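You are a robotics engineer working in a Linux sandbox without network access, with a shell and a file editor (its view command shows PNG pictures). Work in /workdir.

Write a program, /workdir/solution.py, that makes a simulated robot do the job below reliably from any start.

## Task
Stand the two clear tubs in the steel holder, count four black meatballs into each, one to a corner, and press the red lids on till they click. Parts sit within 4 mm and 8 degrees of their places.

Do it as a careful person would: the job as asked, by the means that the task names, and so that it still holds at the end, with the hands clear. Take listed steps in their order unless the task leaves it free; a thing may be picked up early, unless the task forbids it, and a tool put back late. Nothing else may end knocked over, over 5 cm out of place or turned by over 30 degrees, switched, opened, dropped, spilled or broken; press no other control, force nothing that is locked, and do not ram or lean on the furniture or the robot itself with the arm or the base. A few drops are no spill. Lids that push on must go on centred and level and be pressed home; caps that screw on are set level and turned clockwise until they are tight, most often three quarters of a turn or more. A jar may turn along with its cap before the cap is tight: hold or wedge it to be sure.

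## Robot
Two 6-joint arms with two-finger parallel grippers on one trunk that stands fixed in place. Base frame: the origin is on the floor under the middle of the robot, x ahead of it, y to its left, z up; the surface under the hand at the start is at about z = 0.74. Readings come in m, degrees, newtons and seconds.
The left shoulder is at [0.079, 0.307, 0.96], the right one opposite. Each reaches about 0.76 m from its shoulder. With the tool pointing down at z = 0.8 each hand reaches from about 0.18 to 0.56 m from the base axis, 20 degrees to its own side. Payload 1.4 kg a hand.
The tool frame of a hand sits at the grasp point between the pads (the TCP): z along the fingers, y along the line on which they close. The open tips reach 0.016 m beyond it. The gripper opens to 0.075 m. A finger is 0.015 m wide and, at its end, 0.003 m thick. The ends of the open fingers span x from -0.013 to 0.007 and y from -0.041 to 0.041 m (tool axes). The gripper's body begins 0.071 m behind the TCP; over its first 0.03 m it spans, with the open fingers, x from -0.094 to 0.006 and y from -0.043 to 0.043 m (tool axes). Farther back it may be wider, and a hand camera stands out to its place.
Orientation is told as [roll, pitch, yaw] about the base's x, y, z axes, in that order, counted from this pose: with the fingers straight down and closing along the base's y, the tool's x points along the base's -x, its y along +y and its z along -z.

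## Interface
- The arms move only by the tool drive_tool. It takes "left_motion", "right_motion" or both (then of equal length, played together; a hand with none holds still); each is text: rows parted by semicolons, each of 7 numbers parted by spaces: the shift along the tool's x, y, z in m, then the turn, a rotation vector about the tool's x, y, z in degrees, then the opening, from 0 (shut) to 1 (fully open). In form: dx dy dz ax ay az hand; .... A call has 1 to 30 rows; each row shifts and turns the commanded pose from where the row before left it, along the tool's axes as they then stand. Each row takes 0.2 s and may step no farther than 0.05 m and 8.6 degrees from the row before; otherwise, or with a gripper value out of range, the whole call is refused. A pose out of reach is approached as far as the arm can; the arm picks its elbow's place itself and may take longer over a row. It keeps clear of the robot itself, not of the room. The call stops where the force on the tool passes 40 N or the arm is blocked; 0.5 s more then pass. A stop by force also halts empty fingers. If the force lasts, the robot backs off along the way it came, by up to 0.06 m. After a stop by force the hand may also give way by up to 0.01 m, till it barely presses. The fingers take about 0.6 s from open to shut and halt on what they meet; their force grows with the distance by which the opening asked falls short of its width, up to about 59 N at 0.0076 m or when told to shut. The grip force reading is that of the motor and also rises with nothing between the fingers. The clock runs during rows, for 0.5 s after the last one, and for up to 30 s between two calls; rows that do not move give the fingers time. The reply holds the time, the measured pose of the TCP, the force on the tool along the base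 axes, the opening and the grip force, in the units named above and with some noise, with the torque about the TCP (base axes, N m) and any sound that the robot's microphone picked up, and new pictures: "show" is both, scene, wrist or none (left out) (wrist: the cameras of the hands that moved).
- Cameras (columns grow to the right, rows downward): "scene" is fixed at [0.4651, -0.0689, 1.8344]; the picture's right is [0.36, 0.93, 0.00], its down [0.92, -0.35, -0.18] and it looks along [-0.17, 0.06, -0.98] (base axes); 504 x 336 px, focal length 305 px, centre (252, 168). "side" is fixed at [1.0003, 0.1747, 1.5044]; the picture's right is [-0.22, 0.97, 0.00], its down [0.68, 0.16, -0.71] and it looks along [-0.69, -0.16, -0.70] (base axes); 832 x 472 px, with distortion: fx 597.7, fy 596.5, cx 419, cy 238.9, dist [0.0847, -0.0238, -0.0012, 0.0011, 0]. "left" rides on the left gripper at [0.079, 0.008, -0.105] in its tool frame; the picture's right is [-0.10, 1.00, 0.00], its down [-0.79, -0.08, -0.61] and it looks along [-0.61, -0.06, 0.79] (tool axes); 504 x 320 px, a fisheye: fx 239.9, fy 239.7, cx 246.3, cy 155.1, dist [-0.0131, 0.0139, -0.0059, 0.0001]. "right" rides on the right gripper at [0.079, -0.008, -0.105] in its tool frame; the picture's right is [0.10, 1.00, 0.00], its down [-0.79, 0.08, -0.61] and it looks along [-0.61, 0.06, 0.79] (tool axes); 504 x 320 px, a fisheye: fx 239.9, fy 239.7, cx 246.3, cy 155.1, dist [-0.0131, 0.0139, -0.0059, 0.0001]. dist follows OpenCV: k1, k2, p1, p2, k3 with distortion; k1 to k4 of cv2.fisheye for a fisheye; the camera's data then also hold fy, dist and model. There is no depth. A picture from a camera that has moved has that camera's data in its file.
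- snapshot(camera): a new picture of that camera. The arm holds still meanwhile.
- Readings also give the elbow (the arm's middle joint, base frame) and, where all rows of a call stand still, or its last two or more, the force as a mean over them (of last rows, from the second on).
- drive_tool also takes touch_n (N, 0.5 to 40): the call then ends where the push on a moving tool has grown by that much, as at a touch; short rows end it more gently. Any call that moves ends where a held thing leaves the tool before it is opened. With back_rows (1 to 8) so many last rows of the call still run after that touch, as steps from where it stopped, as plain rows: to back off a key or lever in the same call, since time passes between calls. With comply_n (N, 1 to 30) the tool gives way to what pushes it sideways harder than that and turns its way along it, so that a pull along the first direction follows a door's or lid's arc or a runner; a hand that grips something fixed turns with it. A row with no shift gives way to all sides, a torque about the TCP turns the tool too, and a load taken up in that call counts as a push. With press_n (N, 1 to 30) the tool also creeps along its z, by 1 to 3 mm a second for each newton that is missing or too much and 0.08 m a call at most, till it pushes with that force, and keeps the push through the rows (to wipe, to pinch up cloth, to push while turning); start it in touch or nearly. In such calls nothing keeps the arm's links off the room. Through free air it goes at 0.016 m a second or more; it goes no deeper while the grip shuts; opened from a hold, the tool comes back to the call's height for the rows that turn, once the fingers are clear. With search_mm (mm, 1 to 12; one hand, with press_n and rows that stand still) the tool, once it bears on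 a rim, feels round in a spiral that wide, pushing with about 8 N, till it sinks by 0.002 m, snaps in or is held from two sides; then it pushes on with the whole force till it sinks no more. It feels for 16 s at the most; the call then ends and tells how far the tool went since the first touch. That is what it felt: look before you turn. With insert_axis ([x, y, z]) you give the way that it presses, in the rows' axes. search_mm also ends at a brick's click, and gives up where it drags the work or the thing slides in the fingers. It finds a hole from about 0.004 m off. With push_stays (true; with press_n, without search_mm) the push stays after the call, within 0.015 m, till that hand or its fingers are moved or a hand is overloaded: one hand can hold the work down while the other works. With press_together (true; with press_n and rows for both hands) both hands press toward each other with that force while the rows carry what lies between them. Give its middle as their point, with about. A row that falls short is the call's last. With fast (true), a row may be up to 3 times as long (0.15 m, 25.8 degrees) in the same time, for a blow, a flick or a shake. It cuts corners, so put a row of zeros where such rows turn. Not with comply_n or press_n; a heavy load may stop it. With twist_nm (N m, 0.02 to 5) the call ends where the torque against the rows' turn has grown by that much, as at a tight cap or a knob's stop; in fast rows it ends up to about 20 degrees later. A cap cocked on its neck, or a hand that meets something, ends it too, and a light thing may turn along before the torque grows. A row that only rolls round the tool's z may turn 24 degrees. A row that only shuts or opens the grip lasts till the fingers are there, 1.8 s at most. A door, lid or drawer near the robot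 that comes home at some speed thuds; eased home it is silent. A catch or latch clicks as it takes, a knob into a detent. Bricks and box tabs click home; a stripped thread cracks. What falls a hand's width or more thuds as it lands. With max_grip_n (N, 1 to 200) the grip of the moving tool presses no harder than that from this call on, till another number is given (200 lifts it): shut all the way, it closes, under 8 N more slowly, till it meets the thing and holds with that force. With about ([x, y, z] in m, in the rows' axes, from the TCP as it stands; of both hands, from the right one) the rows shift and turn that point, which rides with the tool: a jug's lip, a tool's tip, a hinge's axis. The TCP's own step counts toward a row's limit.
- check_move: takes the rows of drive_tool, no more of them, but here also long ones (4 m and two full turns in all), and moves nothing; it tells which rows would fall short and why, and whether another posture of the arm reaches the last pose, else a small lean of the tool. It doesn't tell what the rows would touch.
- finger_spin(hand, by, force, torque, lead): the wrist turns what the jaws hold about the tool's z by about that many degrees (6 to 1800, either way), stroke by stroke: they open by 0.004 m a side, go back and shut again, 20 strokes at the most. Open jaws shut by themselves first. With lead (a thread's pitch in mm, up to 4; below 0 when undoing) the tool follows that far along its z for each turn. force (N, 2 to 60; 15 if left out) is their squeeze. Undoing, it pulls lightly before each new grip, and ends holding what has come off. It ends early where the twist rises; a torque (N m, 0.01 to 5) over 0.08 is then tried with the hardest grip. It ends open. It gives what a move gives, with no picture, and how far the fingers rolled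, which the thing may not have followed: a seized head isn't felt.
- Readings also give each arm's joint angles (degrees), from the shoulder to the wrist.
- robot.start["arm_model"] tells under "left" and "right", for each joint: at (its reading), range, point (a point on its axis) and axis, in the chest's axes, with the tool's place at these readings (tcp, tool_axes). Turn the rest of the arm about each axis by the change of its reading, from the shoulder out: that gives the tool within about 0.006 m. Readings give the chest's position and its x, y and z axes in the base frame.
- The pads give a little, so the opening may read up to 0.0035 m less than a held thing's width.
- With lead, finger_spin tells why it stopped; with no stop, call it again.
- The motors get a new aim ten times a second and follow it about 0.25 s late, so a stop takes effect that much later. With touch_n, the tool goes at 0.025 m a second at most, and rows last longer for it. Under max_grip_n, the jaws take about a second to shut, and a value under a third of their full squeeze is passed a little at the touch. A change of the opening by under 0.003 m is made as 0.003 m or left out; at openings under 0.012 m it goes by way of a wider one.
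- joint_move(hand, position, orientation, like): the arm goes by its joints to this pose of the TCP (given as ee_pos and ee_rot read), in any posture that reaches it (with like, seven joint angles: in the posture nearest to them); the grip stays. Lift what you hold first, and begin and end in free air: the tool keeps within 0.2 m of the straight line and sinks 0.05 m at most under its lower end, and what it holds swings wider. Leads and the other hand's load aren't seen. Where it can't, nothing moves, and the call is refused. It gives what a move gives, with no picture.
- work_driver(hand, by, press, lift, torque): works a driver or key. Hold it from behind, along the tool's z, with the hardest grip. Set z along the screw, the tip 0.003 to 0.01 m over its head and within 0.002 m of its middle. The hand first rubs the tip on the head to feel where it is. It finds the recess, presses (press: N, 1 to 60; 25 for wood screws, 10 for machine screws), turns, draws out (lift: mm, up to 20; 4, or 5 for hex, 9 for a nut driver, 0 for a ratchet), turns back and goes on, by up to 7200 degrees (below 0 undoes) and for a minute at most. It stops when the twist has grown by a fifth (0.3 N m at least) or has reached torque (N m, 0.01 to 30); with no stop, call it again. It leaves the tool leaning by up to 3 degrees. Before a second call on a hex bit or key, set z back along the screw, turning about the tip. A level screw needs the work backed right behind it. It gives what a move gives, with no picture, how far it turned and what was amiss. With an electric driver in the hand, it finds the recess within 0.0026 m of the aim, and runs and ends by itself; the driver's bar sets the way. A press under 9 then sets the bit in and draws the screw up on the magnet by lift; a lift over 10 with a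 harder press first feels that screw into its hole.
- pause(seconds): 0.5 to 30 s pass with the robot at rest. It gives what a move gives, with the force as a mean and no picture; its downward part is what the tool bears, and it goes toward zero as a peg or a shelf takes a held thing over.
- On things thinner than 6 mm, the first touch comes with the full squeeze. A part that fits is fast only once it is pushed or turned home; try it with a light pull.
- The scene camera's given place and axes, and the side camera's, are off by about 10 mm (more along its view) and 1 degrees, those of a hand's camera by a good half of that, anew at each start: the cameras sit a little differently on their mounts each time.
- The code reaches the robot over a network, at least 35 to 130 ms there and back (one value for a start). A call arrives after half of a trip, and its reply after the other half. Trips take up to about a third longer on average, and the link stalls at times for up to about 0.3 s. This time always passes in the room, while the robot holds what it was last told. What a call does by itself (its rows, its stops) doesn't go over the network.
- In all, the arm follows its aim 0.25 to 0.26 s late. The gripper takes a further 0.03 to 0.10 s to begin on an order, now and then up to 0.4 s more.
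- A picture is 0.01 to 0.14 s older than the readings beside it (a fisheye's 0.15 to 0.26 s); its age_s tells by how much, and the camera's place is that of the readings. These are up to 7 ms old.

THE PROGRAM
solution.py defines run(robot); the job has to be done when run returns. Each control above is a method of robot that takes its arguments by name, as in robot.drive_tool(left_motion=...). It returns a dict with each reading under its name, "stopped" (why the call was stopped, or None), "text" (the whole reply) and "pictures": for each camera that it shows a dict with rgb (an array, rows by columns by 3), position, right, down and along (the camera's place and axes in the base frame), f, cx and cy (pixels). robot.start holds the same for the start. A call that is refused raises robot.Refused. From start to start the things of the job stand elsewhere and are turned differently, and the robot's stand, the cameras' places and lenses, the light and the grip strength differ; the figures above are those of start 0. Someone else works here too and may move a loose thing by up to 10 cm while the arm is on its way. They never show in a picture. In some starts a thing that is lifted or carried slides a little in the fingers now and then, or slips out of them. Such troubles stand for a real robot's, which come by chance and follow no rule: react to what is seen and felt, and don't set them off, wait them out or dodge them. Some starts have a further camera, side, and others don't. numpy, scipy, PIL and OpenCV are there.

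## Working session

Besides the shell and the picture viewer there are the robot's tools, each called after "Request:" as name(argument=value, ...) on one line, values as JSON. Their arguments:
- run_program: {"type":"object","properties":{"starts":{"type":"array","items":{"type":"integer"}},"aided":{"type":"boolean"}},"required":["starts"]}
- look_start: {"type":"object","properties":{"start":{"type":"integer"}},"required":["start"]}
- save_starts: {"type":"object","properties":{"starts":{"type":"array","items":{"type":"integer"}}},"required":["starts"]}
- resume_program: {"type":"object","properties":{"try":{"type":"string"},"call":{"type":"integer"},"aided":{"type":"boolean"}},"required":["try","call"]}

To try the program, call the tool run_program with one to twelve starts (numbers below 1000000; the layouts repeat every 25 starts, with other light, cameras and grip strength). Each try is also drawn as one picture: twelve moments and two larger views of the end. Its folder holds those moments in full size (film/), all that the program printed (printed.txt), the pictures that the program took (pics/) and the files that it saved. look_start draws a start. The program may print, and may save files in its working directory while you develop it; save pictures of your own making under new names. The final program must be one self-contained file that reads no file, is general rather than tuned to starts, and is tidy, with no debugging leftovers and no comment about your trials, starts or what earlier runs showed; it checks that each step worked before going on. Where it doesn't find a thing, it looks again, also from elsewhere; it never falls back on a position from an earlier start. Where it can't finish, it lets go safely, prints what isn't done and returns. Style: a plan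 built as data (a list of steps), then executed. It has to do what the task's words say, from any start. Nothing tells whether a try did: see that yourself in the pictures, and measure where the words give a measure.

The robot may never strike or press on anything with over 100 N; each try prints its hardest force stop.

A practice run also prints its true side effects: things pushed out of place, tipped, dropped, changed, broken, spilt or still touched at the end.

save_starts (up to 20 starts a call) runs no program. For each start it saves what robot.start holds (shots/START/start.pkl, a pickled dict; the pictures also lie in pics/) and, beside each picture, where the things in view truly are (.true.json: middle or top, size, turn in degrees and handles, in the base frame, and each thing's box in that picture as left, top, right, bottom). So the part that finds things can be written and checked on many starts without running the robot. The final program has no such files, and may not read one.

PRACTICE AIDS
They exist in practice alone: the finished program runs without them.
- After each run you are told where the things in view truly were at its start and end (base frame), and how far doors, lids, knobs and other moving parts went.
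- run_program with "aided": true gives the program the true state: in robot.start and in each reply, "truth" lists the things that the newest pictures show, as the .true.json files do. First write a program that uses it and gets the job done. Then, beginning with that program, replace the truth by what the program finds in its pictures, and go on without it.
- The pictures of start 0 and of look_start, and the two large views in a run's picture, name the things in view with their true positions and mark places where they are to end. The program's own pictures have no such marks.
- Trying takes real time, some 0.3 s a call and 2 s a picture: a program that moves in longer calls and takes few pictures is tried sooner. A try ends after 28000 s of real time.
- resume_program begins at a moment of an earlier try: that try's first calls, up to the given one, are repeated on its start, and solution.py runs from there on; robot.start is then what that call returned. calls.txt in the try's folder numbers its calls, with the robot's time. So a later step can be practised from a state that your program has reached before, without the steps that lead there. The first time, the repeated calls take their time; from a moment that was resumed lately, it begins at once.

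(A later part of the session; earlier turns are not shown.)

View /tmp/m0.png

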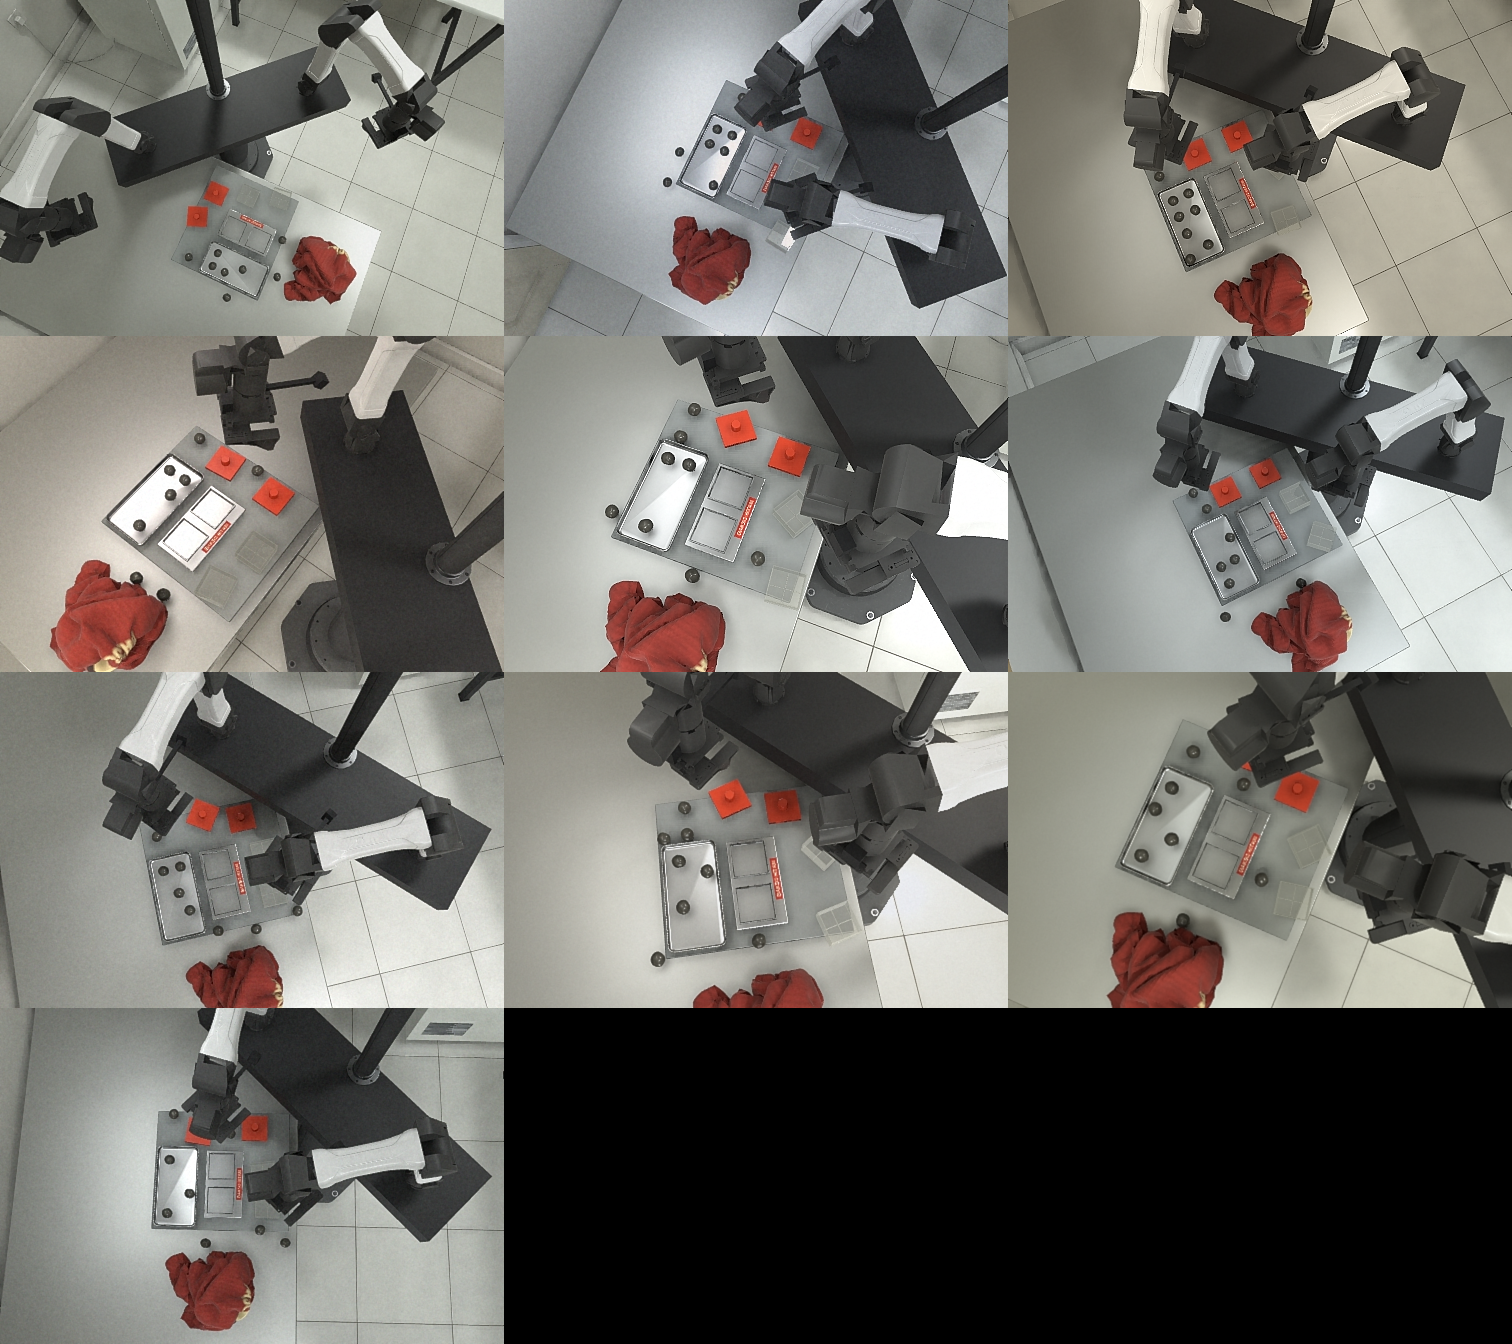

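View /tmp/m1.png

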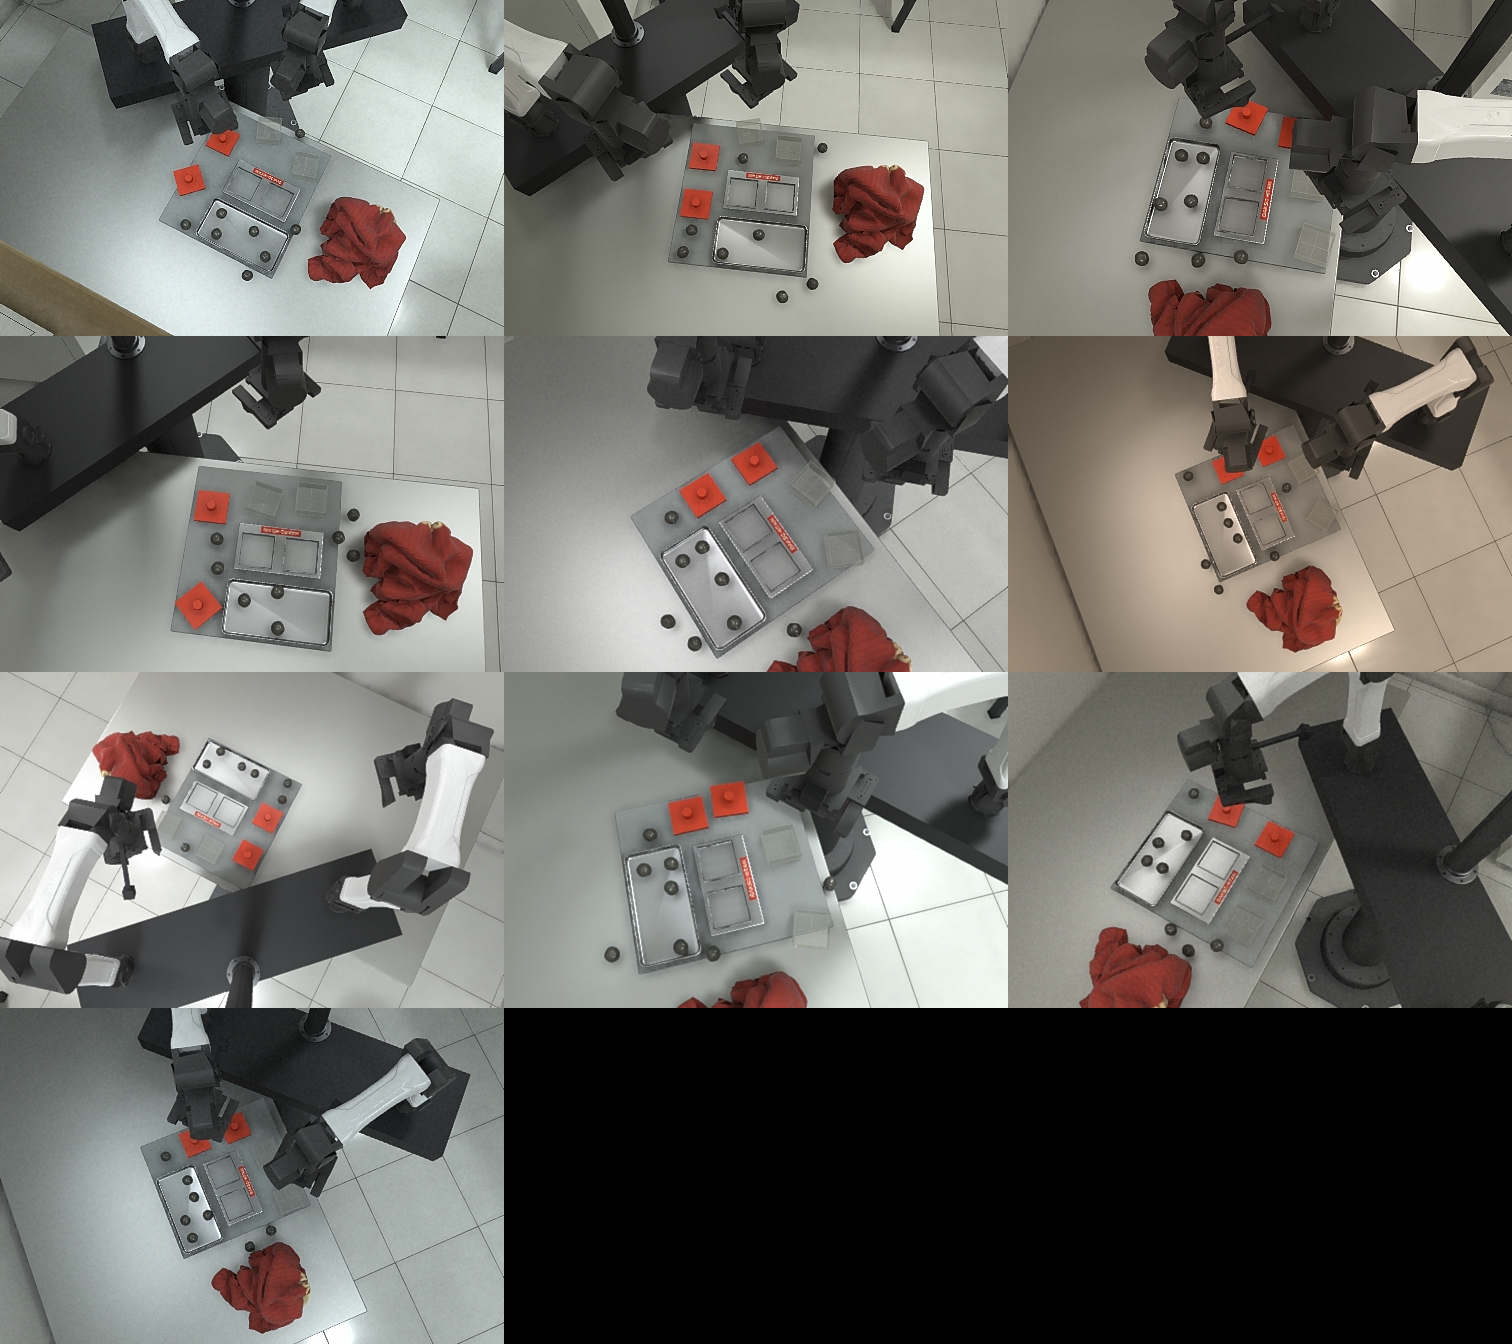

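```bash
cd /workdir; python3 -c "
import pickle,json,numpy as np
for i in range(20):
    s=pickle.load(open(f'shots/{i}/start.pkl','rb'))
    P=s['pictures']
    print('== start',i,list(P), s['left_ee_pos'],s['right_ee_pos'],s['chest position'],'scene',P['scene']['position'],P['scene']['f'],P['scene']['rgb'].shape, P['right']['rgb'].shape,P['right']['f'], 'side',P['side']['position'] if 'side' in P else None)
    T={}
    for c in P:
        for x in json.load(open(f'shots/{i}/pics/000_{c}.true.json'))['things']:
            T[(x['name'],tuple(x['centre']))]=x
    t=list(T.values())
    for n in ['portion tub','tub lid']:
        print('  ',n,[(x['centre'],x['yaw'],x['tilt']) for x in t if x['name']==n], set(tuple(x['size']) for x in t if x['name']==n))
    n='boiled meatball'
    print('  ',len([x for x in t if x['name']==n]),' '.join('(%.2f %.2f %.3f)'%tuple(x['centre']) for x in t if x['name']==n),set(tuple(x['size']) for x in t if x['name']==n))
    o=[x for x in t if x['name'] not in ['portion tub','tub lid','boiled meatball']]
    if o: print('   other',o)
"
```

```text
== start 0 ['scene', 'right', 'left', 'side'] [0.2901, 0.413, 0.9662] [0.222, -0.5041, 1.0221] [0.0003, -0.0001, 0.96] scene [ 0.4651 -0.0689  1.8344] 304.8 (336, 504, 3) (320, 504, 3) 239.9 side [1.0003 0.1747 1.5044]
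   portion tub [([0.395, 0.074, 0.767], 51.0, 0), ([0.343, -0.032, 0.767], -135.0, 0)] {(0.067, 0.067, 0.034)}
   tub lid [([0.292, -0.139, 0.762], -135.0, 0), ([0.346, -0.232, 0.762], -113.0, 0)] {(0.072, 0.072, 0.025)}
   8 (0.65 -0.04 0.752) (0.47 -0.30 0.763) (0.65 -0.23 0.752) (0.49 -0.20 0.764) (0.58 -0.14 0.764) (0.53 0.03 0.763) (0.56 -0.20 0.764) (0.53 -0.24 0.764) {(0.028, 0.028, 0.026)}
== start 1 ['scene', 'right', 'left', 'side'] [0.3242, 0.0904, 0.9673] [0.2978, -0.1564, 1.0159] [-0.0, 0.0002, 0.96] scene [0.4618 0.0779 2.0606] 461.6 (336, 504, 3) (320, 504, 3) 239.9 side [0.8673 0.1154 1.5366]
   portion tub [([0.425, 0.148, 0.766], 129.0, 15), ([0.308, 0.004, 0.767], -135.0, 0)] {(0.067, 0.067, 0.034)}
   tub lid [([0.257, -0.104, 0.762], -135.0, 0), ([0.349, -0.196, 0.762], -135.0, 0)] {(0.072, 0.072, 0.025)}
   8 (0.56 -0.05 0.764) (0.68 -0.11 0.753) (0.49 -0.13 0.764) (0.46 -0.17 0.764) (0.62 -0.18 0.753) (0.39 -0.26 0.763) (0.53 -0.17 0.764) (0.49 -0.20 0.764) {(0.028, 0.028, 0.026)}
   other [{'name': 'tub holder', 'centre': [0.429, -0.047, 0.759], 'size': [0.19, 0.105, 0.018], 'yaw': -135.0, 'tilt': 0, 'foot_top_z': [0.75, 0.768], 'box': [339, 235, 446, 346]}, {'name': 'grey work board', 'centre': [0.407, -0.081, 0.753], 'size': [0.34, 0.38, 0.026], 'yaw': -135.0, 'tilt': 0, 'foot_top_z': [0.74, 0.766], 'box': [237, 172, 523, 414]}, {'name': 'red t-shirt', 'centre': [0.632, 0.148, 0.784], 'corners': [[0.624, 0.246, 0.801], [0.518, 0.134, 0.743], [0.691, -0.002, 0.747], [0.764, 0.136, 0.742]], 'top_z': 0.884, 'own_corners': [[0.572, 0.076, 0.743], [0.626, 0.169, 0.742], [0.667, 0.0, 0.752], [0.541, 0.141, 0.741]], 'lies_open': 0.12, 'neck': [0.733, 0.203, 0.745], 'box': [366, 349, 561, 480]}]
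== start 2 ['scene', 'right', 'left', 'side'] [0.2707, 0.0443, 0.9665] [0.3319, -0.2212, 0.9923] [0.0, 0.0, 0.9601] scene [0.5557 0.0534 2.0259] 461.6 (336, 504, 3) (320, 504, 3) 239.9 side [0.6501 0.4255 1.4818]
   portion tub [([0.431, 0.109, 0.767], -141.0, 0), ([0.289, 0.033, 0.767], 158.0, 0)] {(0.067, 0.067, 0.034)}
   tub lid [([0.257, -0.104, 0.762], -135.0, 0), ([0.349, -0.196, 0.762], -135.0, 0)] {(0.072, 0.072, 0.025)}
   8 (0.57 -0.07 0.764) (0.45 -0.26 0.763) (0.49 -0.13 0.764) (0.46 -0.17 0.764) (0.62 -0.10 0.764) (0.56 -0.13 0.764) (0.53 -0.17 0.764) (0.49 -0.20 0.764) {(0.028, 0.028, 0.026)}
   other [{'name': 'tub holder', 'centre': [0.429, -0.047, 0.759], 'size': [0.19, 0.105, 0.018], 'yaw': -135.0, 'tilt': 0, 'foot_top_z': [0.75, 0.768], 'box': [319, 227, 430, 350]}, {'name': 'grey work board', 'centre': [0.407, -0.081, 0.753], 'size': [0.34, 0.38, 0.026], 'yaw': -135.0, 'tilt': 0, 'foot_top_z': [0.74, 0.766], 'box': [205, 162, 527, 403]}, {'name': 'red t-shirt', 'centre': [0.632, 0.148, 0.784], 'corners': [[0.624, 0.246, 0.801], [0.518, 0.134, 0.743], [0.691, -0.002, 0.747], [0.764, 0.136, 0.742]], 'top_z': 0.884, 'own_corners': [[0.572, 0.076, 0.743], [0.626, 0.169, 0.742], [0.667, 0.0, 0.752], [0.541, 0.141, 0.741]], 'lies_open': 0.12, 'neck': [0.733, 0.203, 0.745], 'box': [193, 390, 393, 480]}]
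== start 3 ['scene', 'right', 'left', 'side'] [0.315, 0.3443, 0.9652] [0.2715, -0.2874, 0.9637] [0.0, 0.0, 0.9599] scene [0.3656 0.2401 1.7283] 461.6 (336, 504, 3) (320, 504, 3) 239.9 side [ 1.0067 -0.058   1.4704]
   portion tub [([0.411, -0.043, 0.767], -124.0, 0), ([0.317, -0.109, 0.767], 47.0, 0)] {(0.067, 0.067, 0.034)}
   tub lid [([0.257, -0.245, 0.762], -135.0, 0), ([0.359, -0.35, 0.762], -129.0, 0)] {(0.072, 0.072, 0.025)}
   8 (0.57 -0.21 0.764) (0.58 -0.09 0.751) (0.49 -0.28 0.764) (0.46 -0.31 0.764) (0.28 -0.32 0.763) (0.53 -0.04 0.753) (0.41 -0.42 0.763) (0.49 -0.34 0.764) {(0.028, 0.028, 0.026)}
   other [{'name': 'grey work board', 'centre': [0.407, -0.223, 0.753], 'size': [0.34, 0.38, 0.026], 'yaw': -135.0, 'tilt': 0, 'foot_top_z': [0.74, 0.766], 'box': [211, 203, 547, 469]}, {'name': 'tub holder', 'centre': [0.429, -0.189, 0.759], 'size': [0.19, 0.105, 0.018], 'yaw': -135.0, 'tilt': 0, 'foot_top_z': [0.75, 0.768], 'box': [332, 267, 462, 384]}]
== start 4 ['scene', 'right', 'left', 'side'] [0.2632, 0.0839, 0.9948] [0.3039, -0.2505, 0.9641] [0.0001, 0.0001, 0.96] scene [0.5225 0.1804 1.6615] 461.6 (336, 504, 3) (320, 504, 3) 239.9 side [1.1635 0.4678 1.5205]
   portion tub [([0.39, 0.074, 0.767], -40.0, 0), ([0.305, -0.05, 0.767], -76.0, 0)] {(0.067, 0.067, 0.034)}
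   tub lid [([0.257, -0.175, 0.762], -135.0, 0), ([0.333, -0.282, 0.762], 172.0, 0)] {(0.072, 0.072, 0.025)}
   8 (0.64 -0.21 0.753) (0.40 -0.36 0.763) (0.59 -0.15 0.764) (0.46 -0.24 0.764) (0.41 0.00 0.763) (0.45 -0.31 0.763) (0.54 -0.03 0.753) (0.49 -0.27 0.764) {(0.028, 0.028, 0.026)}
   other [{'name': 'grey work board', 'centre': [0.407, -0.152, 0.753], 'size': [0.34, 0.38, 0.026], 'yaw': -135.0, 'tilt': 0, 'foot_top_z': [0.74, 0.766], 'box': [276, 231, 489, 362]}, {'name': 'tub holder', 'centre': [0.429, -0.118, 0.759], 'size': [0.19, 0.105, 0.018], 'yaw': -135.0, 'tilt': 0, 'foot_top_z': [0.75, 0.768], 'box': [348, 263, 415, 333]}, {'name': 'red t-shirt', 'centre': [0.632, 0.077, 0.784], 'corners': [[0.624, 0.176, 0.801], [0.518, 0.064, 0.743], [0.691, -0.073, 0.747], [0.764, 0.066, 0.742]], 'top_z': 0.884, 'own_corners': [[0.572, 0.005, 0.743], [0.626, 0.098, 0.742], [0.667, -0.071, 0.752], [0.541, 0.071, 0.741]], 'lies_open': 0.12, 'neck': [0.733, 0.133, 0.745], 'box': [303, 327, 465, 479]}]
== start 5 ['scene', 'right', 'left', 'side'] [0.2724, 0.0357, 0.9668] [0.3598, -0.3215, 0.965] [-0.0002, 0.0002, 0.96] scene [ 0.7565 -0.0153  2.0185] 461.6 (336, 504, 3) (320, 504, 3) 239.9 side [0.8053 0.4121 1.3583]
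   portion tub [([0.394, 0.037, 0.767], -89.0, 0), ([0.308, -0.067, 0.767], -135.0, 0)] {(0.067, 0.067, 0.034)}
   tub lid [([0.257, -0.175, 0.762], -135.0, 0), ([0.349, -0.267, 0.762], -135.0, 0)] {(0.072, 0.072, 0.025)}
   8 (0.53 0.02 0.751) (0.53 -0.17 0.764) (0.48 -0.21 0.764) (0.42 -0.30 0.763) (0.60 -0.17 0.764) (0.56 -0.20 0.764) (0.69 -0.15 0.753) (0.38 -0.35 0.763) {(0.028, 0.028, 0.026)}
   other [{'name': 'grey work board', 'centre': [0.407, -0.152, 0.753], 'size': [0.34, 0.38, 0.026], 'yaw': -135.0, 'tilt': 0, 'foot_top_z': [0.74, 0.766], 'box': [199, 220, 505, 395]}, {'name': 'tub holder', 'centre': [0.429, -0.118, 0.759], 'size': [0.19, 0.105, 0.018], 'yaw': -135.0, 'tilt': 0, 'foot_top_z': [0.75, 0.768], 'box': [320, 261, 412, 363]}, {'name': 'red t-shirt', 'centre': [0.632, 0.077, 0.784], 'corners': [[0.624, 0.176, 0.801], [0.518, 0.064, 0.743], [0.691, -0.073, 0.747], [0.764, 0.066, 0.742]], 'top_z': 0.884, 'own_corners': [[0.572, 0.005, 0.743], [0.626, 0.098, 0.742], [0.667, -0.071, 0.752], [0.541, 0.071, 0.741]], 'lies_open': 0.12, 'neck': [0.733, 0.133, 0.745], 'box': [207, 381, 426, 480]}]
== start 6 ['scene', 'right', 'left', 'side'] [0.2722, 0.0447, 0.9669] [0.2952, -0.2629, 1.0269] [0.0002, -0.0, 0.9598] scene [0.454  0.0317 2.0169] 461.6 (336, 504, 3) (320, 504, 3) 239.9 side [ 0.9424 -0.0956  1.3085]
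   portion tub [([0.35, 0.046, 0.767], -135.0, 0), ([0.272, -0.032, 0.767], -135.0, 0)] {(0.067, 0.067, 0.034)}
   tub lid [([0.221, -0.139, 0.762], -135.0, 0), ([0.271, -0.233, 0.762], 11.0, 0)] {(0.072, 0.072, 0.025)}
   8 (0.46 0.06 0.753) (0.36 0.13 0.763) (0.39 -0.30 0.763) (0.42 -0.20 0.764) (0.51 -0.03 0.763) (0.51 -0.12 0.764) (0.48 -0.17 0.764) (0.46 -0.24 0.764) {(0.028, 0.028, 0.026)}
   other [{'name': 'tub holder', 'centre': [0.394, -0.083, 0.759], 'size': [0.19, 0.105, 0.018], 'yaw': -135.0, 'tilt': 0, 'foot_top_z': [0.75, 0.768], 'box': [367, 285, 538, 412]}, {'name': 'grey work board', 'centre': [0.371, -0.117, 0.753], 'size': [0.34, 0.38, 0.026], 'yaw': -135.0, 'tilt': 0, 'foot_top_z': [0.74, 0.766], 'box': [217, 219, 626, 480]}, {'name': 'red t-shirt', 'centre': [0.597, 0.112, 0.784], 'corners': [[0.588, 0.211, 0.801], [0.483, 0.099, 0.743], [0.656, -0.037, 0.747], [0.728, 0.101, 0.742]], 'top_z': 0.884, 'own_corners': [[0.536, 0.04, 0.743], [0.591, 0.133, 0.742], [0.631, -0.036, 0.752], [0.506, 0.106, 0.741]], 'lies_open': 0.12, 'neck': [0.698, 0.168, 0.745], 'box': [561, 360, 823, 484]}]
== start 7 ['scene', 'right', 'left', 'side'] [0.2698, 0.0618, 0.9658] [0.2988, -0.2599, 0.9645] [-0.0, -0.0001, 0.96] scene [0.6052 0.0743 1.6755] 461.6 (336, 504, 3) (320, 504, 3) 239.9 side [1.3262 0.3033 2.0608]
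   portion tub [([0.367, 0.102, 0.767], 59.0, 0), ([0.251, -0.011, 0.767], -99.0, 0)] {(0.067, 0.067, 0.034)}
   tub lid [([0.221, -0.139, 0.762], -135.0, 0), ([0.276, -0.244, 0.762], -26.0, 0)] {(0.072, 0.072, 0.025)}
   8 (0.49 -0.01 0.763) (0.44 -0.18 0.764) (0.40 -0.26 0.763) (0.36 -0.31 0.763) (0.64 -0.14 0.753) (0.53 -0.17 0.764) (0.44 -0.29 0.763) (0.46 -0.24 0.764) {(0.028, 0.028, 0.026)}
   other [{'name': 'grey work board', 'centre': [0.371, -0.117, 0.753], 'size': [0.34, 0.38, 0.026], 'yaw': -135.0, 'tilt': 0, 'foot_top_z': [0.74, 0.766], 'box': [298, 200, 479, 341]}, {'name': 'tub holder', 'centre': [0.394, -0.083, 0.759], 'size': [0.19, 0.105, 0.018], 'yaw': -135.0, 'tilt': 0, 'foot_top_z': [0.75, 0.768], 'box': [364, 240, 429, 305]}, {'name': 'red t-shirt', 'centre': [0.597, 0.112, 0.784], 'corners': [[0.588, 0.211, 0.801], [0.483, 0.099, 0.743], [0.656, -0.037, 0.747], [0.728, 0.101, 0.742]], 'top_z': 0.884, 'own_corners': [[0.536, 0.04, 0.743], [0.591, 0.133, 0.742], [0.631, -0.036, 0.752], [0.506, 0.106, 0.741]], 'lies_open': 0.12, 'neck': [0.698, 0.168, 0.745], 'box': [375, 304, 488, 411]}]
== start 8 ['scene', 'right', 'left', 'side'] [0.2668, 0.0681, 0.9656] [0.3385, -0.2127, 0.9902] [0.0001, 0.0001, 0.96] scene [ 0.5027 -0.0162  1.6943] 461.6 (336, 504, 3) (320, 504, 3) 239.9 side [1.1847 0.4218 1.5823]
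   portion tub [([0.421, 0.032, 0.767], 56.0, 0), ([0.35, -0.056, 0.767], 2.0, 0)] {(0.067, 0.067, 0.034)}
   tub lid [([0.327, -0.175, 0.762], -135.0, 0), ([0.379, -0.277, 0.762], -132.0, 0)] {(0.072, 0.072, 0.025)}
   8 (0.64 -0.01 0.751) (0.60 -0.17 0.764) (0.47 -0.03 0.763) (0.50 -0.33 0.763) (0.67 -0.17 0.764) (0.61 -0.24 0.764) (0.43 -0.23 0.763) (0.56 -0.27 0.764) {(0.028, 0.028, 0.026)}
   other [{'name': 'grey work board', 'centre': [0.477, -0.152, 0.753], 'size': [0.34, 0.38, 0.026], 'yaw': -135.0, 'tilt': 0, 'foot_top_z': [0.74, 0.766], 'box': [264, 211, 485, 357]}, {'name': 'tub holder', 'centre': [0.5, -0.118, 0.759], 'size': [0.19, 0.105, 0.018], 'yaw': -135.0, 'tilt': 0, 'foot_top_z': [0.75, 0.768], 'box': [340, 248, 410, 325]}]
== start 9 ['scene', 'right', 'left', 'side'] [0.3185, 0.1064, 0.9656] [0.3042, -0.147, 0.9646] [-0.0001, -0.0001, 0.96] scene [0.5219 0.1583 2.0423] 461.6 (336, 504, 3) (320, 504, 3) 239.9 side [1.1389 0.2807 1.7118]
   portion tub [([0.385, 0.081, 0.767], -135.0, 0), ([0.334, 0.011, 0.767], 142.0, 0)] {(0.067, 0.067, 0.034)}
   tub lid [([0.257, -0.104, 0.762], -135.0, 0), ([0.377, -0.206, 0.762], 127.0, 0)] {(0.072, 0.072, 0.025)}
   8 (0.42 0.19 0.753) (0.58 0.04 0.753) (0.45 0.12 0.763) (0.40 -0.29 0.763) (0.60 -0.09 0.764) (0.32 -0.14 0.763) (0.52 -0.09 0.764) (0.49 -0.20 0.764) {(0.028, 0.028, 0.026)}
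   other [{'name': 'grey work board', 'centre': [0.407, -0.081, 0.753], 'size': [0.34, 0.38, 0.026], 'yaw': -135.0, 'tilt': 0, 'foot_top_z': [0.74, 0.766], 'box': [279, 205, 517, 385]}, {'name': 'tub holder', 'centre': [0.429, -0.047, 0.759], 'size': [0.19, 0.105, 0.018], 'yaw': -135.0, 'tilt': 0, 'foot_top_z': [0.75, 0.768], 'box': [363, 253, 447, 339]}, {'name': 'red t-shirt', 'centre': [0.632, 0.148, 0.784], 'corners': [[0.624, 0.246, 0.801], [0.518, 0.134, 0.743], [0.691, -0.002, 0.747], [0.764, 0.136, 0.742]], 'top_z': 0.884, 'own_corners': [[0.572, 0.076, 0.743], [0.626, 0.169, 0.742], [0.667, 0.0, 0.752], [0.541, 0.141, 0.741]], 'lies_open': 0.12, 'neck': [0.733, 0.203, 0.745], 'box': [366, 339, 527, 479]}]
== start 10 ['scene', 'right', 'left', 'side'] [0.2747, 0.019, 0.9678] [0.332, -0.2214, 0.9638] [0.0, -0.0, 0.96] scene [ 0.8186 -0.2699  1.9746] 461.6 (336, 504, 3) (320, 504, 3) 239.9 side [ 0.4322 -0.7854  1.3338]
   portion tub [([0.475, 0.017, 0.767], 150.0, 0), ([0.344, -0.044, 0.767], 157.0, 0)] {(0.067, 0.067, 0.034)}
   tub lid [([0.327, -0.175, 0.762], -135.0, 0), ([0.411, -0.297, 0.762], -1.0, 0)] {(0.072, 0.072, 0.025)}
   8 (0.37 0.04 0.753) (0.60 -0.17 0.764) (0.63 -0.07 0.763) (0.53 -0.24 0.764) (0.70 -0.23 0.753) (0.67 -0.17 0.764) (0.58 -0.27 0.764) (0.53 -0.34 0.763) {(0.028, 0.028, 0.026)}
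   other [{'name': 'grey work board', 'centre': [0.477, -0.152, 0.753], 'size': [0.34, 0.38, 0.026], 'yaw': -135.0, 'tilt': 0, 'foot_top_z': [0.74, 0.766], 'box': [232, 213, 592, 475]}, {'name': 'tub holder', 'centre': [0.5, -0.118, 0.759], 'size': [0.19, 0.105, 0.018], 'yaw': -135.0, 'tilt': 0, 'foot_top_z': [0.75, 0.768], 'box': [356, 246, 492, 344]}]
== start 11 ['scene', 'right', 'left', 'side'] [0.3152, 0.1216, 0.9648] [0.2914, -0.1591, 1.0004] [-0.0, 0.0001, 0.9599] scene [ 0.68   -0.1604  1.6658] 361.1 (336, 504, 3) (320, 504, 3) 239.9 side [1.0261 0.565  1.7105]
   portion tub [([0.456, 0.152, 0.767], -135.0, 0), ([0.354, 0.102, 0.767], -119.0, 0)] {(0.067, 0.067, 0.034)}
   tub lid [([0.327, -0.033, 0.762], -135.0, 0), ([0.419, -0.125, 0.762], -135.0, 0)] {(0.072, 0.072, 0.025)}
   8 (0.58 -0.05 0.764) (0.51 0.23 0.753) (0.56 -0.15 0.764) (0.40 0.04 0.763) (0.73 -0.10 0.751) (0.50 -0.22 0.763) (0.75 -0.03 0.753) (0.47 -0.17 0.763) {(0.028, 0.028, 0.026)}
   other [{'name': 'tub holder', 'centre': [0.5, 0.023, 0.759], 'size': [0.19, 0.105, 0.018], 'yaw': -135.0, 'tilt': 0, 'foot_top_z': [0.75, 0.768], 'box': [368, 267, 426, 347]}, {'name': 'grey work board', 'centre': [0.477, -0.011, 0.753], 'size': [0.34, 0.38, 0.026], 'yaw': -135.0, 'tilt': 0, 'foot_top_z': [0.74, 0.766], 'box': [286, 229, 500, 369]}, {'name': 'red t-shirt', 'centre': [0.703, 0.219, 0.784], 'corners': [[0.695, 0.317, 0.801], [0.589, 0.205, 0.743], [0.762, 0.069, 0.747], [0.834, 0.207, 0.742]], 'top_z': 0.884, 'own_corners': [[0.642, 0.146, 0.743], [0.697, 0.239, 0.742], [0.737, 0.07, 0.752], [0.612, 0.212, 0.741]], 'lies_open': 0.12, 'neck': [0.804, 0.274, 0.745], 'box': [305, 370, 456, 478]}]
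== start 12 ['scene', 'right', 'left', 'side'] [0.2625, 0.0638, 0.9919] [0.3344, -0.2112, 0.9647] [0.0001, -0.0, 0.9601] scene [0.5561 0.1739 1.6654] 461.6 (336, 504, 3) (320, 504, 3) 239.9 side [1.0269 0.5898 1.5834]
   portion tub [([0.344, 0.082, 0.767], -143.0, 0), ([0.272, -0.032, 0.767], -135.0, 0)] {(0.067, 0.067, 0.034)}
   tub lid [([0.221, -0.139, 0.762], -135.0, 0), ([0.286, -0.24, 0.762], 120.0, 0)] {(0.072, 0.072, 0.025)}
   8 (0.55 -0.03 0.753) (0.50 -0.14 0.764) (0.64 -0.10 0.751) (0.42 -0.20 0.764) (0.48 0.02 0.763) (0.55 -0.17 0.764) (0.37 -0.27 0.763) (0.46 -0.24 0.764) {(0.028, 0.028, 0.026)}
   other [{'name': 'grey work board', 'centre': [0.371, -0.117, 0.753], 'size': [0.34, 0.38, 0.026], 'yaw': -135.0, 'tilt': 0, 'foot_top_z': [0.74, 0.766], 'box': [271, 225, 481, 347]}, {'name': 'tub holder', 'centre': [0.394, -0.083, 0.759], 'size': [0.19, 0.105, 0.018], 'yaw': -135.0, 'tilt': 0, 'foot_top_z': [0.75, 0.768], 'box': [352, 256, 409, 325]}, {'name': 'red t-shirt', 'centre': [0.597, 0.112, 0.784], 'corners': [[0.588, 0.211, 0.801], [0.483, 0.099, 0.743], [0.656, -0.037, 0.747], [0.728, 0.101, 0.742]], 'top_z': 0.884, 'own_corners': [[0.536, 0.04, 0.743], [0.591, 0.133, 0.742], [0.631, -0.036, 0.752], [0.506, 0.106, 0.741]], 'lies_open': 0.12, 'neck': [0.698, 0.168, 0.745], 'box': [289, 329, 440, 477]}]
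== start 13 ['scene', 'right', 'left', 'side'] [0.3087, 0.1252, 0.9655] [0.2618, -0.457, 1.0085] [-0.0, 0.0001, 0.9599] scene [ 0.6515 -0.1729  1.7084] 436.1 (336, 504, 3) (320, 504, 3) 239.9 side [0.6135 0.4881 1.4837]
   portion tub [([0.491, 0.117, 0.767], -135.0, 0), ([0.427, 0.032, 0.767], 32.0, 0)] {(0.067, 0.067, 0.034)}
   tub lid [([0.363, -0.069, 0.762], -135.0, 0), ([0.521, -0.221, 0.762], 1.0, 0)] {(0.072, 0.072, 0.025)}
   8 (0.66 -0.12 0.764) (0.59 0.11 0.763) (0.48 -0.14 0.763) (0.65 0.11 0.753) (0.43 -0.10 0.763) (0.60 -0.07 0.764) (0.57 -0.14 0.764) (0.57 0.17 0.752) {(0.028, 0.028, 0.026)}
   other [{'name': 'tub holder', 'centre': [0.535, -0.012, 0.759], 'size': [0.19, 0.105, 0.018], 'yaw': -135.0, 'tilt': 0, 'foot_top_z': [0.75, 0.768], 'box': [276, 223, 403, 351]}, {'name': 'grey work board', 'centre': [0.513, -0.046, 0.753], 'size': [0.34, 0.38, 0.026], 'yaw': -135.0, 'tilt': 0, 'foot_top_z': [0.74, 0.766], 'box': [170, 151, 510, 417]}]
== start 14 ['scene', 'right', 'left', 'side'] [0.2764, 0.0037, 0.9683] [0.2401, -0.312, 1.0209] [-0.0001, -0.0001, 0.9601] scene [ 0.6465 -0.1505  1.6649] 461.6 (336, 504, 3) (320, 504, 3) 239.9 side [0.6767 0.4155 1.8561]
   portion tub [([0.409, -0.033, 0.767], -73.0, 0), ([0.286, -0.117, 0.767], 60.0, 0)] {(0.067, 0.067, 0.034)}
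   tub lid [([0.257, -0.245, 0.762], -135.0, 0), ([0.349, -0.337, 0.762], -135.0, 0)] {(0.072, 0.072, 0.025)}
   8 (0.59 -0.22 0.764) (0.58 -0.10 0.751) (0.61 -0.34 0.753) (0.46 -0.31 0.764) (0.64 -0.28 0.753) (0.51 -0.26 0.764) (0.41 -0.39 0.763) (0.49 -0.34 0.764) {(0.028, 0.028, 0.026)}
   other [{'name': 'tub holder', 'centre': [0.429, -0.189, 0.759], 'size': [0.19, 0.105, 0.018], 'yaw': -135.0, 'tilt': 0, 'foot_top_z': [0.75, 0.768], 'box': [352, 225, 432, 316]}, {'name': 'grey work board', 'centre': [0.407, -0.223, 0.753], 'size': [0.34, 0.38, 0.026], 'yaw': -135.0, 'tilt': 0, 'foot_top_z': [0.74, 0.766], 'box': [278, 171, 492, 353]}, {'name': 'red t-shirt', 'centre': [0.632, 0.007, 0.784], 'corners': [[0.624, 0.105, 0.801], [0.518, -0.007, 0.743], [0.691, -0.143, 0.747], [0.764, -0.005, 0.742]], 'top_z': 0.884, 'own_corners': [[0.572, -0.066, 0.743], [0.626, 0.027, 0.742], [0.667, -0.142, 0.752], [0.541, 0.0, 0.741]], 'lies_open': 0.12, 'neck': [0.733, 0.062, 0.745], 'box': [267, 337, 397, 459]}]
== start 15 ['scene', 'right', 'left', 'side'] [0.2588, 0.0925, 1.0136] [0.3051, -0.132, 0.9653] [-0.0, 0.0001, 0.9599] scene [0.5945 0.0163 2.0752] 461.6 (336, 504, 3) (320, 504, 3) 239.9 side [0.7811 0.5274 1.3552]
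   portion tub [([0.411, 0.141, 0.767], -100.0, 0), ([0.303, 0.042, 0.767], 50.0, 0)] {(0.067, 0.067, 0.034)}
   tub lid [([0.292, -0.069, 0.762], -135.0, 0), ([0.384, -0.161, 0.762], -135.0, 0)] {(0.072, 0.072, 0.025)}
   8 (0.56 -0.06 0.764) (0.66 -0.12 0.753) (0.53 -0.10 0.764) (0.49 -0.13 0.764) (0.57 0.06 0.763) (0.38 0.02 0.763) (0.71 -0.06 0.753) (0.45 -0.26 0.763) {(0.028, 0.028, 0.026)}
   other [{'name': 'grey work board', 'centre': [0.442, -0.046, 0.753], 'size': [0.34, 0.38, 0.026], 'yaw': -135.0, 'tilt': 0, 'foot_top_z': [0.74, 0.766], 'box': [195, 245, 517, 451]}, {'name': 'tub holder', 'centre': [0.465, -0.012, 0.759], 'size': [0.19, 0.105, 0.018], 'yaw': -135.0, 'tilt': 0, 'foot_top_z': [0.75, 0.768], 'box': [319, 292, 425, 404]}]
== start 16 ['scene', 'right', 'left', 'side'] [0.3078, 0.1373, 0.966] [0.2486, -0.4768, 1.0182] [0.0001, -0.0, 0.9601] scene [ 0.1715 -0.1063  1.7644] 328.6 (336, 504, 3) (320, 504, 3) 239.9 side [0.6838 0.5154 1.3626]
   portion tub [([0.418, 0.103, 0.767], 137.0, 0), ([0.308, 0.004, 0.767], -135.0, 0)] {(0.067, 0.067, 0.034)}
   tub lid [([0.257, -0.104, 0.762], -135.0, 0), ([0.349, -0.196, 0.762], -135.0, 0)] {(0.072, 0.072, 0.025)}
   8 (0.57 -0.07 0.764) (0.50 0.09 0.753) (0.34 0.07 0.763) (0.43 -0.29 0.763) (0.59 -0.12 0.764) (0.39 -0.26 0.763) (0.53 -0.17 0.764) (0.49 -0.20 0.764) {(0.028, 0.028, 0.026)}
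   other [{'name': 'tub holder', 'centre': [0.429, -0.047, 0.759], 'size': [0.19, 0.105, 0.018], 'yaw': -135.0, 'tilt': 0, 'foot_top_z': [0.75, 0.768], 'box': [296, 260, 412, 372]}, {'name': 'grey work board', 'centre': [0.407, -0.081, 0.753], 'size': [0.34, 0.38, 0.026], 'yaw': -135.0, 'tilt': 0, 'foot_top_z': [0.74, 0.766], 'box': [177, 208, 507, 424]}, {'name': 'red t-shirt', 'centre': [0.632, 0.148, 0.784], 'corners': [[0.624, 0.246, 0.801], [0.518, 0.134, 0.743], [0.691, -0.002, 0.747], [0.764, 0.136, 0.742]], 'top_z': 0.884, 'own_corners': [[0.572, 0.076, 0.743], [0.626, 0.169, 0.742], [0.667, 0.0, 0.752], [0.541, 0.141, 0.741]], 'lies_open': 0.12, 'neck': [0.733, 0.203, 0.745], 'box': [151, 392, 369, 481]}]
== start 17 ['scene', 'right', 'left', 'side'] [0.2714, 0.0542, 1.0076] [0.274, -0.198, 1.0255] [0.0, -0.0, 0.9601] scene [0.6112 0.1244 1.6642] 461.6 (336, 504, 3) (320, 504, 3) 239.9 side [0.2344 0.5819 1.3902]
   portion tub [([0.424, 0.139, 0.767], -155.0, 0), ([0.308, 0.003, 0.767], -135.0, 0)] {(0.067, 0.067, 0.034)}
   tub lid [([0.273, -0.143, 0.762], 130.0, 0), ([0.349, -0.196, 0.762], -135.0, 0)] {(0.072, 0.072, 0.025)}
   8 (0.46 -0.16 0.764) (0.56 0.00 0.763) (0.49 -0.13 0.764) (0.32 0.13 0.753) (0.66 -0.16 0.751) (0.58 -0.06 0.764) (0.43 -0.24 0.763) (0.49 -0.20 0.764) {(0.028, 0.028, 0.026)}
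   other [{'name': 'tub holder', 'centre': [0.429, -0.047, 0.759], 'size': [0.19, 0.105, 0.018], 'yaw': -135.0, 'tilt': 0, 'foot_top_z': [0.75, 0.768], 'box': [302, 244, 450, 336]}, {'name': 'grey work board', 'centre': [0.407, -0.081, 0.753], 'size': [0.34, 0.38, 0.026], 'yaw': -135.0, 'tilt': 0, 'foot_top_z': [0.74, 0.766], 'box': [242, 185, 566, 425]}, {'name': 'red t-shirt', 'centre': [0.632, 0.148, 0.784], 'corners': [[0.624, 0.246, 0.801], [0.518, 0.134, 0.743], [0.691, -0.002, 0.747], [0.764, 0.136, 0.742]], 'top_z': 0.884, 'own_corners': [[0.572, 0.076, 0.743], [0.626, 0.169, 0.742], [0.667, 0.0, 0.752], [0.541, 0.141, 0.741]], 'lies_open': 0.12, 'neck': [0.733, 0.203, 0.745], 'box': [71, 281, 270, 439]}]
== start 18 ['scene', 'right', 'left', 'side'] [0.2916, 0.4074, 0.9646] [0.3133, -0.244, 0.9645] [0.0, 0.0, 0.9601] scene [0.4487 0.2271 1.7668] 461.6 (336, 504, 3) (320, 504, 3) 239.9 side [0.0789 0.7062 1.8821]
   portion tub [([0.421, -0.025, 0.767], -135.0, 0), ([0.343, -0.103, 0.767], -135.0, 0)] {(0.067, 0.067, 0.034)}
   tub lid [([0.292, -0.21, 0.762], -135.0, 0), ([0.384, -0.318, 0.762], 55.0, 0)] {(0.072, 0.072, 0.025)}
   8 (0.58 -0.06 0.752) (0.57 -0.21 0.764) (0.49 0.00 0.763) (0.49 -0.28 0.764) (0.55 -0.01 0.753) (0.60 -0.24 0.764) (0.56 -0.27 0.764) (0.45 -0.39 0.763) {(0.028, 0.028, 0.026)}
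   other [{'name': 'grey work board', 'centre': [0.442, -0.187, 0.753], 'size': [0.34, 0.38, 0.026], 'yaw': -135.0, 'tilt': 0, 'foot_top_z': [0.74, 0.766], 'box': [303, 113, 501, 275]}, {'name': 'tub holder', 'centre': [0.465, -0.154, 0.759], 'size': [0.19, 0.105, 0.018], 'yaw': -135.0, 'tilt': 0, 'foot_top_z': [0.75, 0.768], 'box': [339, 164, 431, 223]}]
== start 19 ['scene', 'right', 'left', 'side'] [0.3205, 0.1041, 0.9662] [0.3037, -0.1456, 1.0127] [0.0002, -0.0, 0.9601] scene [0.5844 0.069  2.0142] 461.6 (336, 504, 3) (320, 504, 3) 239.9 side [0.9106 0.0594 1.4574]
   portion tub [([0.402, 0.107, 0.767], -137.0, 0), ([0.308, 0.004, 0.767], -135.0, 0)] {(0.067, 0.067, 0.034)}
   tub lid [([0.27, -0.107, 0.762], 136.0, 0), ([0.349, -0.196, 0.762], -135.0, 0)] {(0.072, 0.072, 0.025)}
   8 (0.53 -0.08 0.764) (0.50 0.10 0.753) (0.49 -0.13 0.764) (0.46 -0.17 0.764) (0.60 -0.09 0.764) (0.56 -0.13 0.764) (0.42 -0.25 0.763) (0.56 0.06 0.753) {(0.028, 0.028, 0.026)}
   other [{'name': 'tub holder', 'centre': [0.429, -0.047, 0.759], 'size': [0.19, 0.105, 0.018], 'yaw': -135.0, 'tilt': 0, 'foot_top_z': [0.75, 0.768], 'box': [355, 264, 487, 391]}, {'name': 'grey work board', 'centre': [0.407, -0.081, 0.753], 'size': [0.34, 0.38, 0.026], 'yaw': -135.0, 'tilt': 0, 'foot_top_z': [0.74, 0.766], 'box': [233, 197, 575, 478]}, {'name': 'red t-shirt', 'centre': [0.632, 0.148, 0.784], 'corners': [[0.624, 0.246, 0.801], [0.518, 0.134, 0.743], [0.691, -0.002, 0.747], [0.764, 0.136, 0.742]], 'top_z': 0.884, 'own_corners': [[0.572, 0.076, 0.743], [0.626, 0.169, 0.742], [0.667, 0.0, 0.752], [0.541, 0.141, 0.741]], 'lies_open': 0.12, 'neck': [0.733, 0.203, 0.745], 'box': [463, 384, 648, 481]}]
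```

```bash
cd /workdir; python3 -c "
from PIL import Image
a=Image.open('shots/6/pics/000_side.png'); print(a.size)
a=a.crop((200,200,660,480)).resize((1380,840),Image.LANCZOS); a.save('/tmp/a.png')
M=Image.new('RGB',(504*3,320*2))
for j,(i,c) in enumerate([(2,'left'),(2,'right'),(1,'left'),(7,'left'),(9,'left'),(11,'left')]):
    M.paste(Image.open(f'shots/{i}/pics/000_{c}.png'),(j%3*504,j//3*320))
M.save('/tmp/b.png')
"
```

```text
(832, 472)
```

View /tmp/a.png

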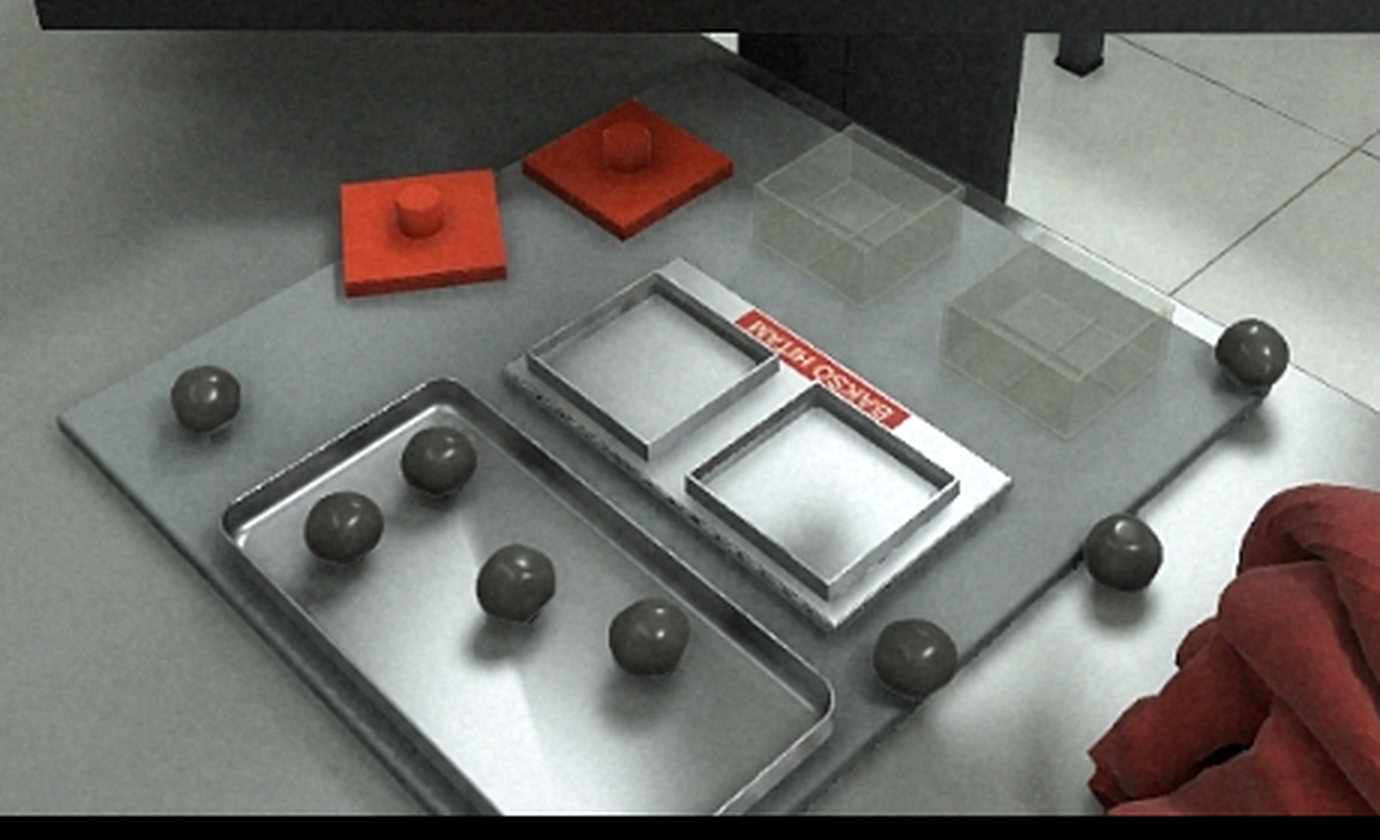

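View /tmp/b.png

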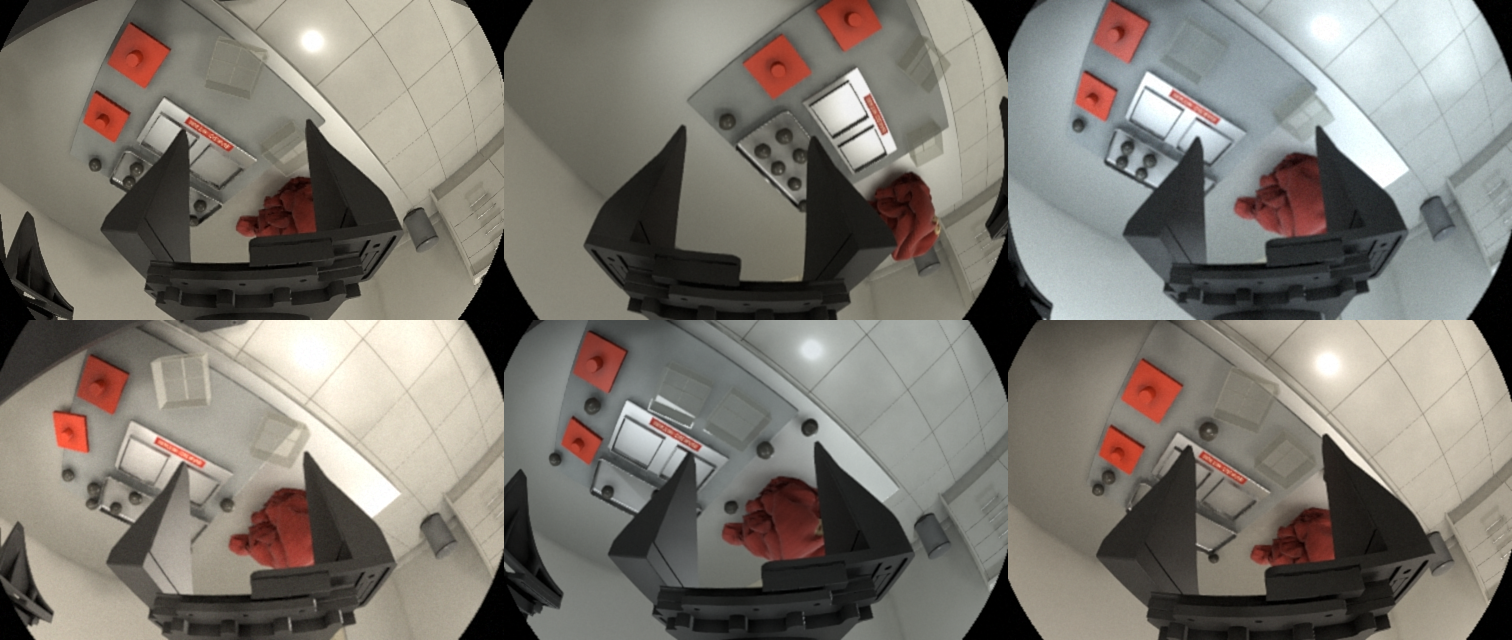

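Request:
save_starts(starts=[20,21,22,23,24])

```text
shots/20: start.pkl, pics/000_scene.true.json, pics/000_right.true.json, pics/000_left.true.json, pics/000_side.true.json
shots/21: start.pkl, pics/000_scene.true.json, pics/000_right.true.json, pics/000_left.true.json, pics/000_side.true.json
shots/22: start.pkl, pics/000_scene.true.json, pics/000_right.true.json, pics/000_left.true.json, pics/000_side.true.json
shots/23: start.pkl, pics/000_scene.true.json, pics/000_right.true.json, pics/000_left.true.json, pics/000_side.true.json
shots/24: start.pkl, pics/000_scene.true.json, pics/000_right.true.json, pics/000_left.true.json, pics/000_side.true.json
```

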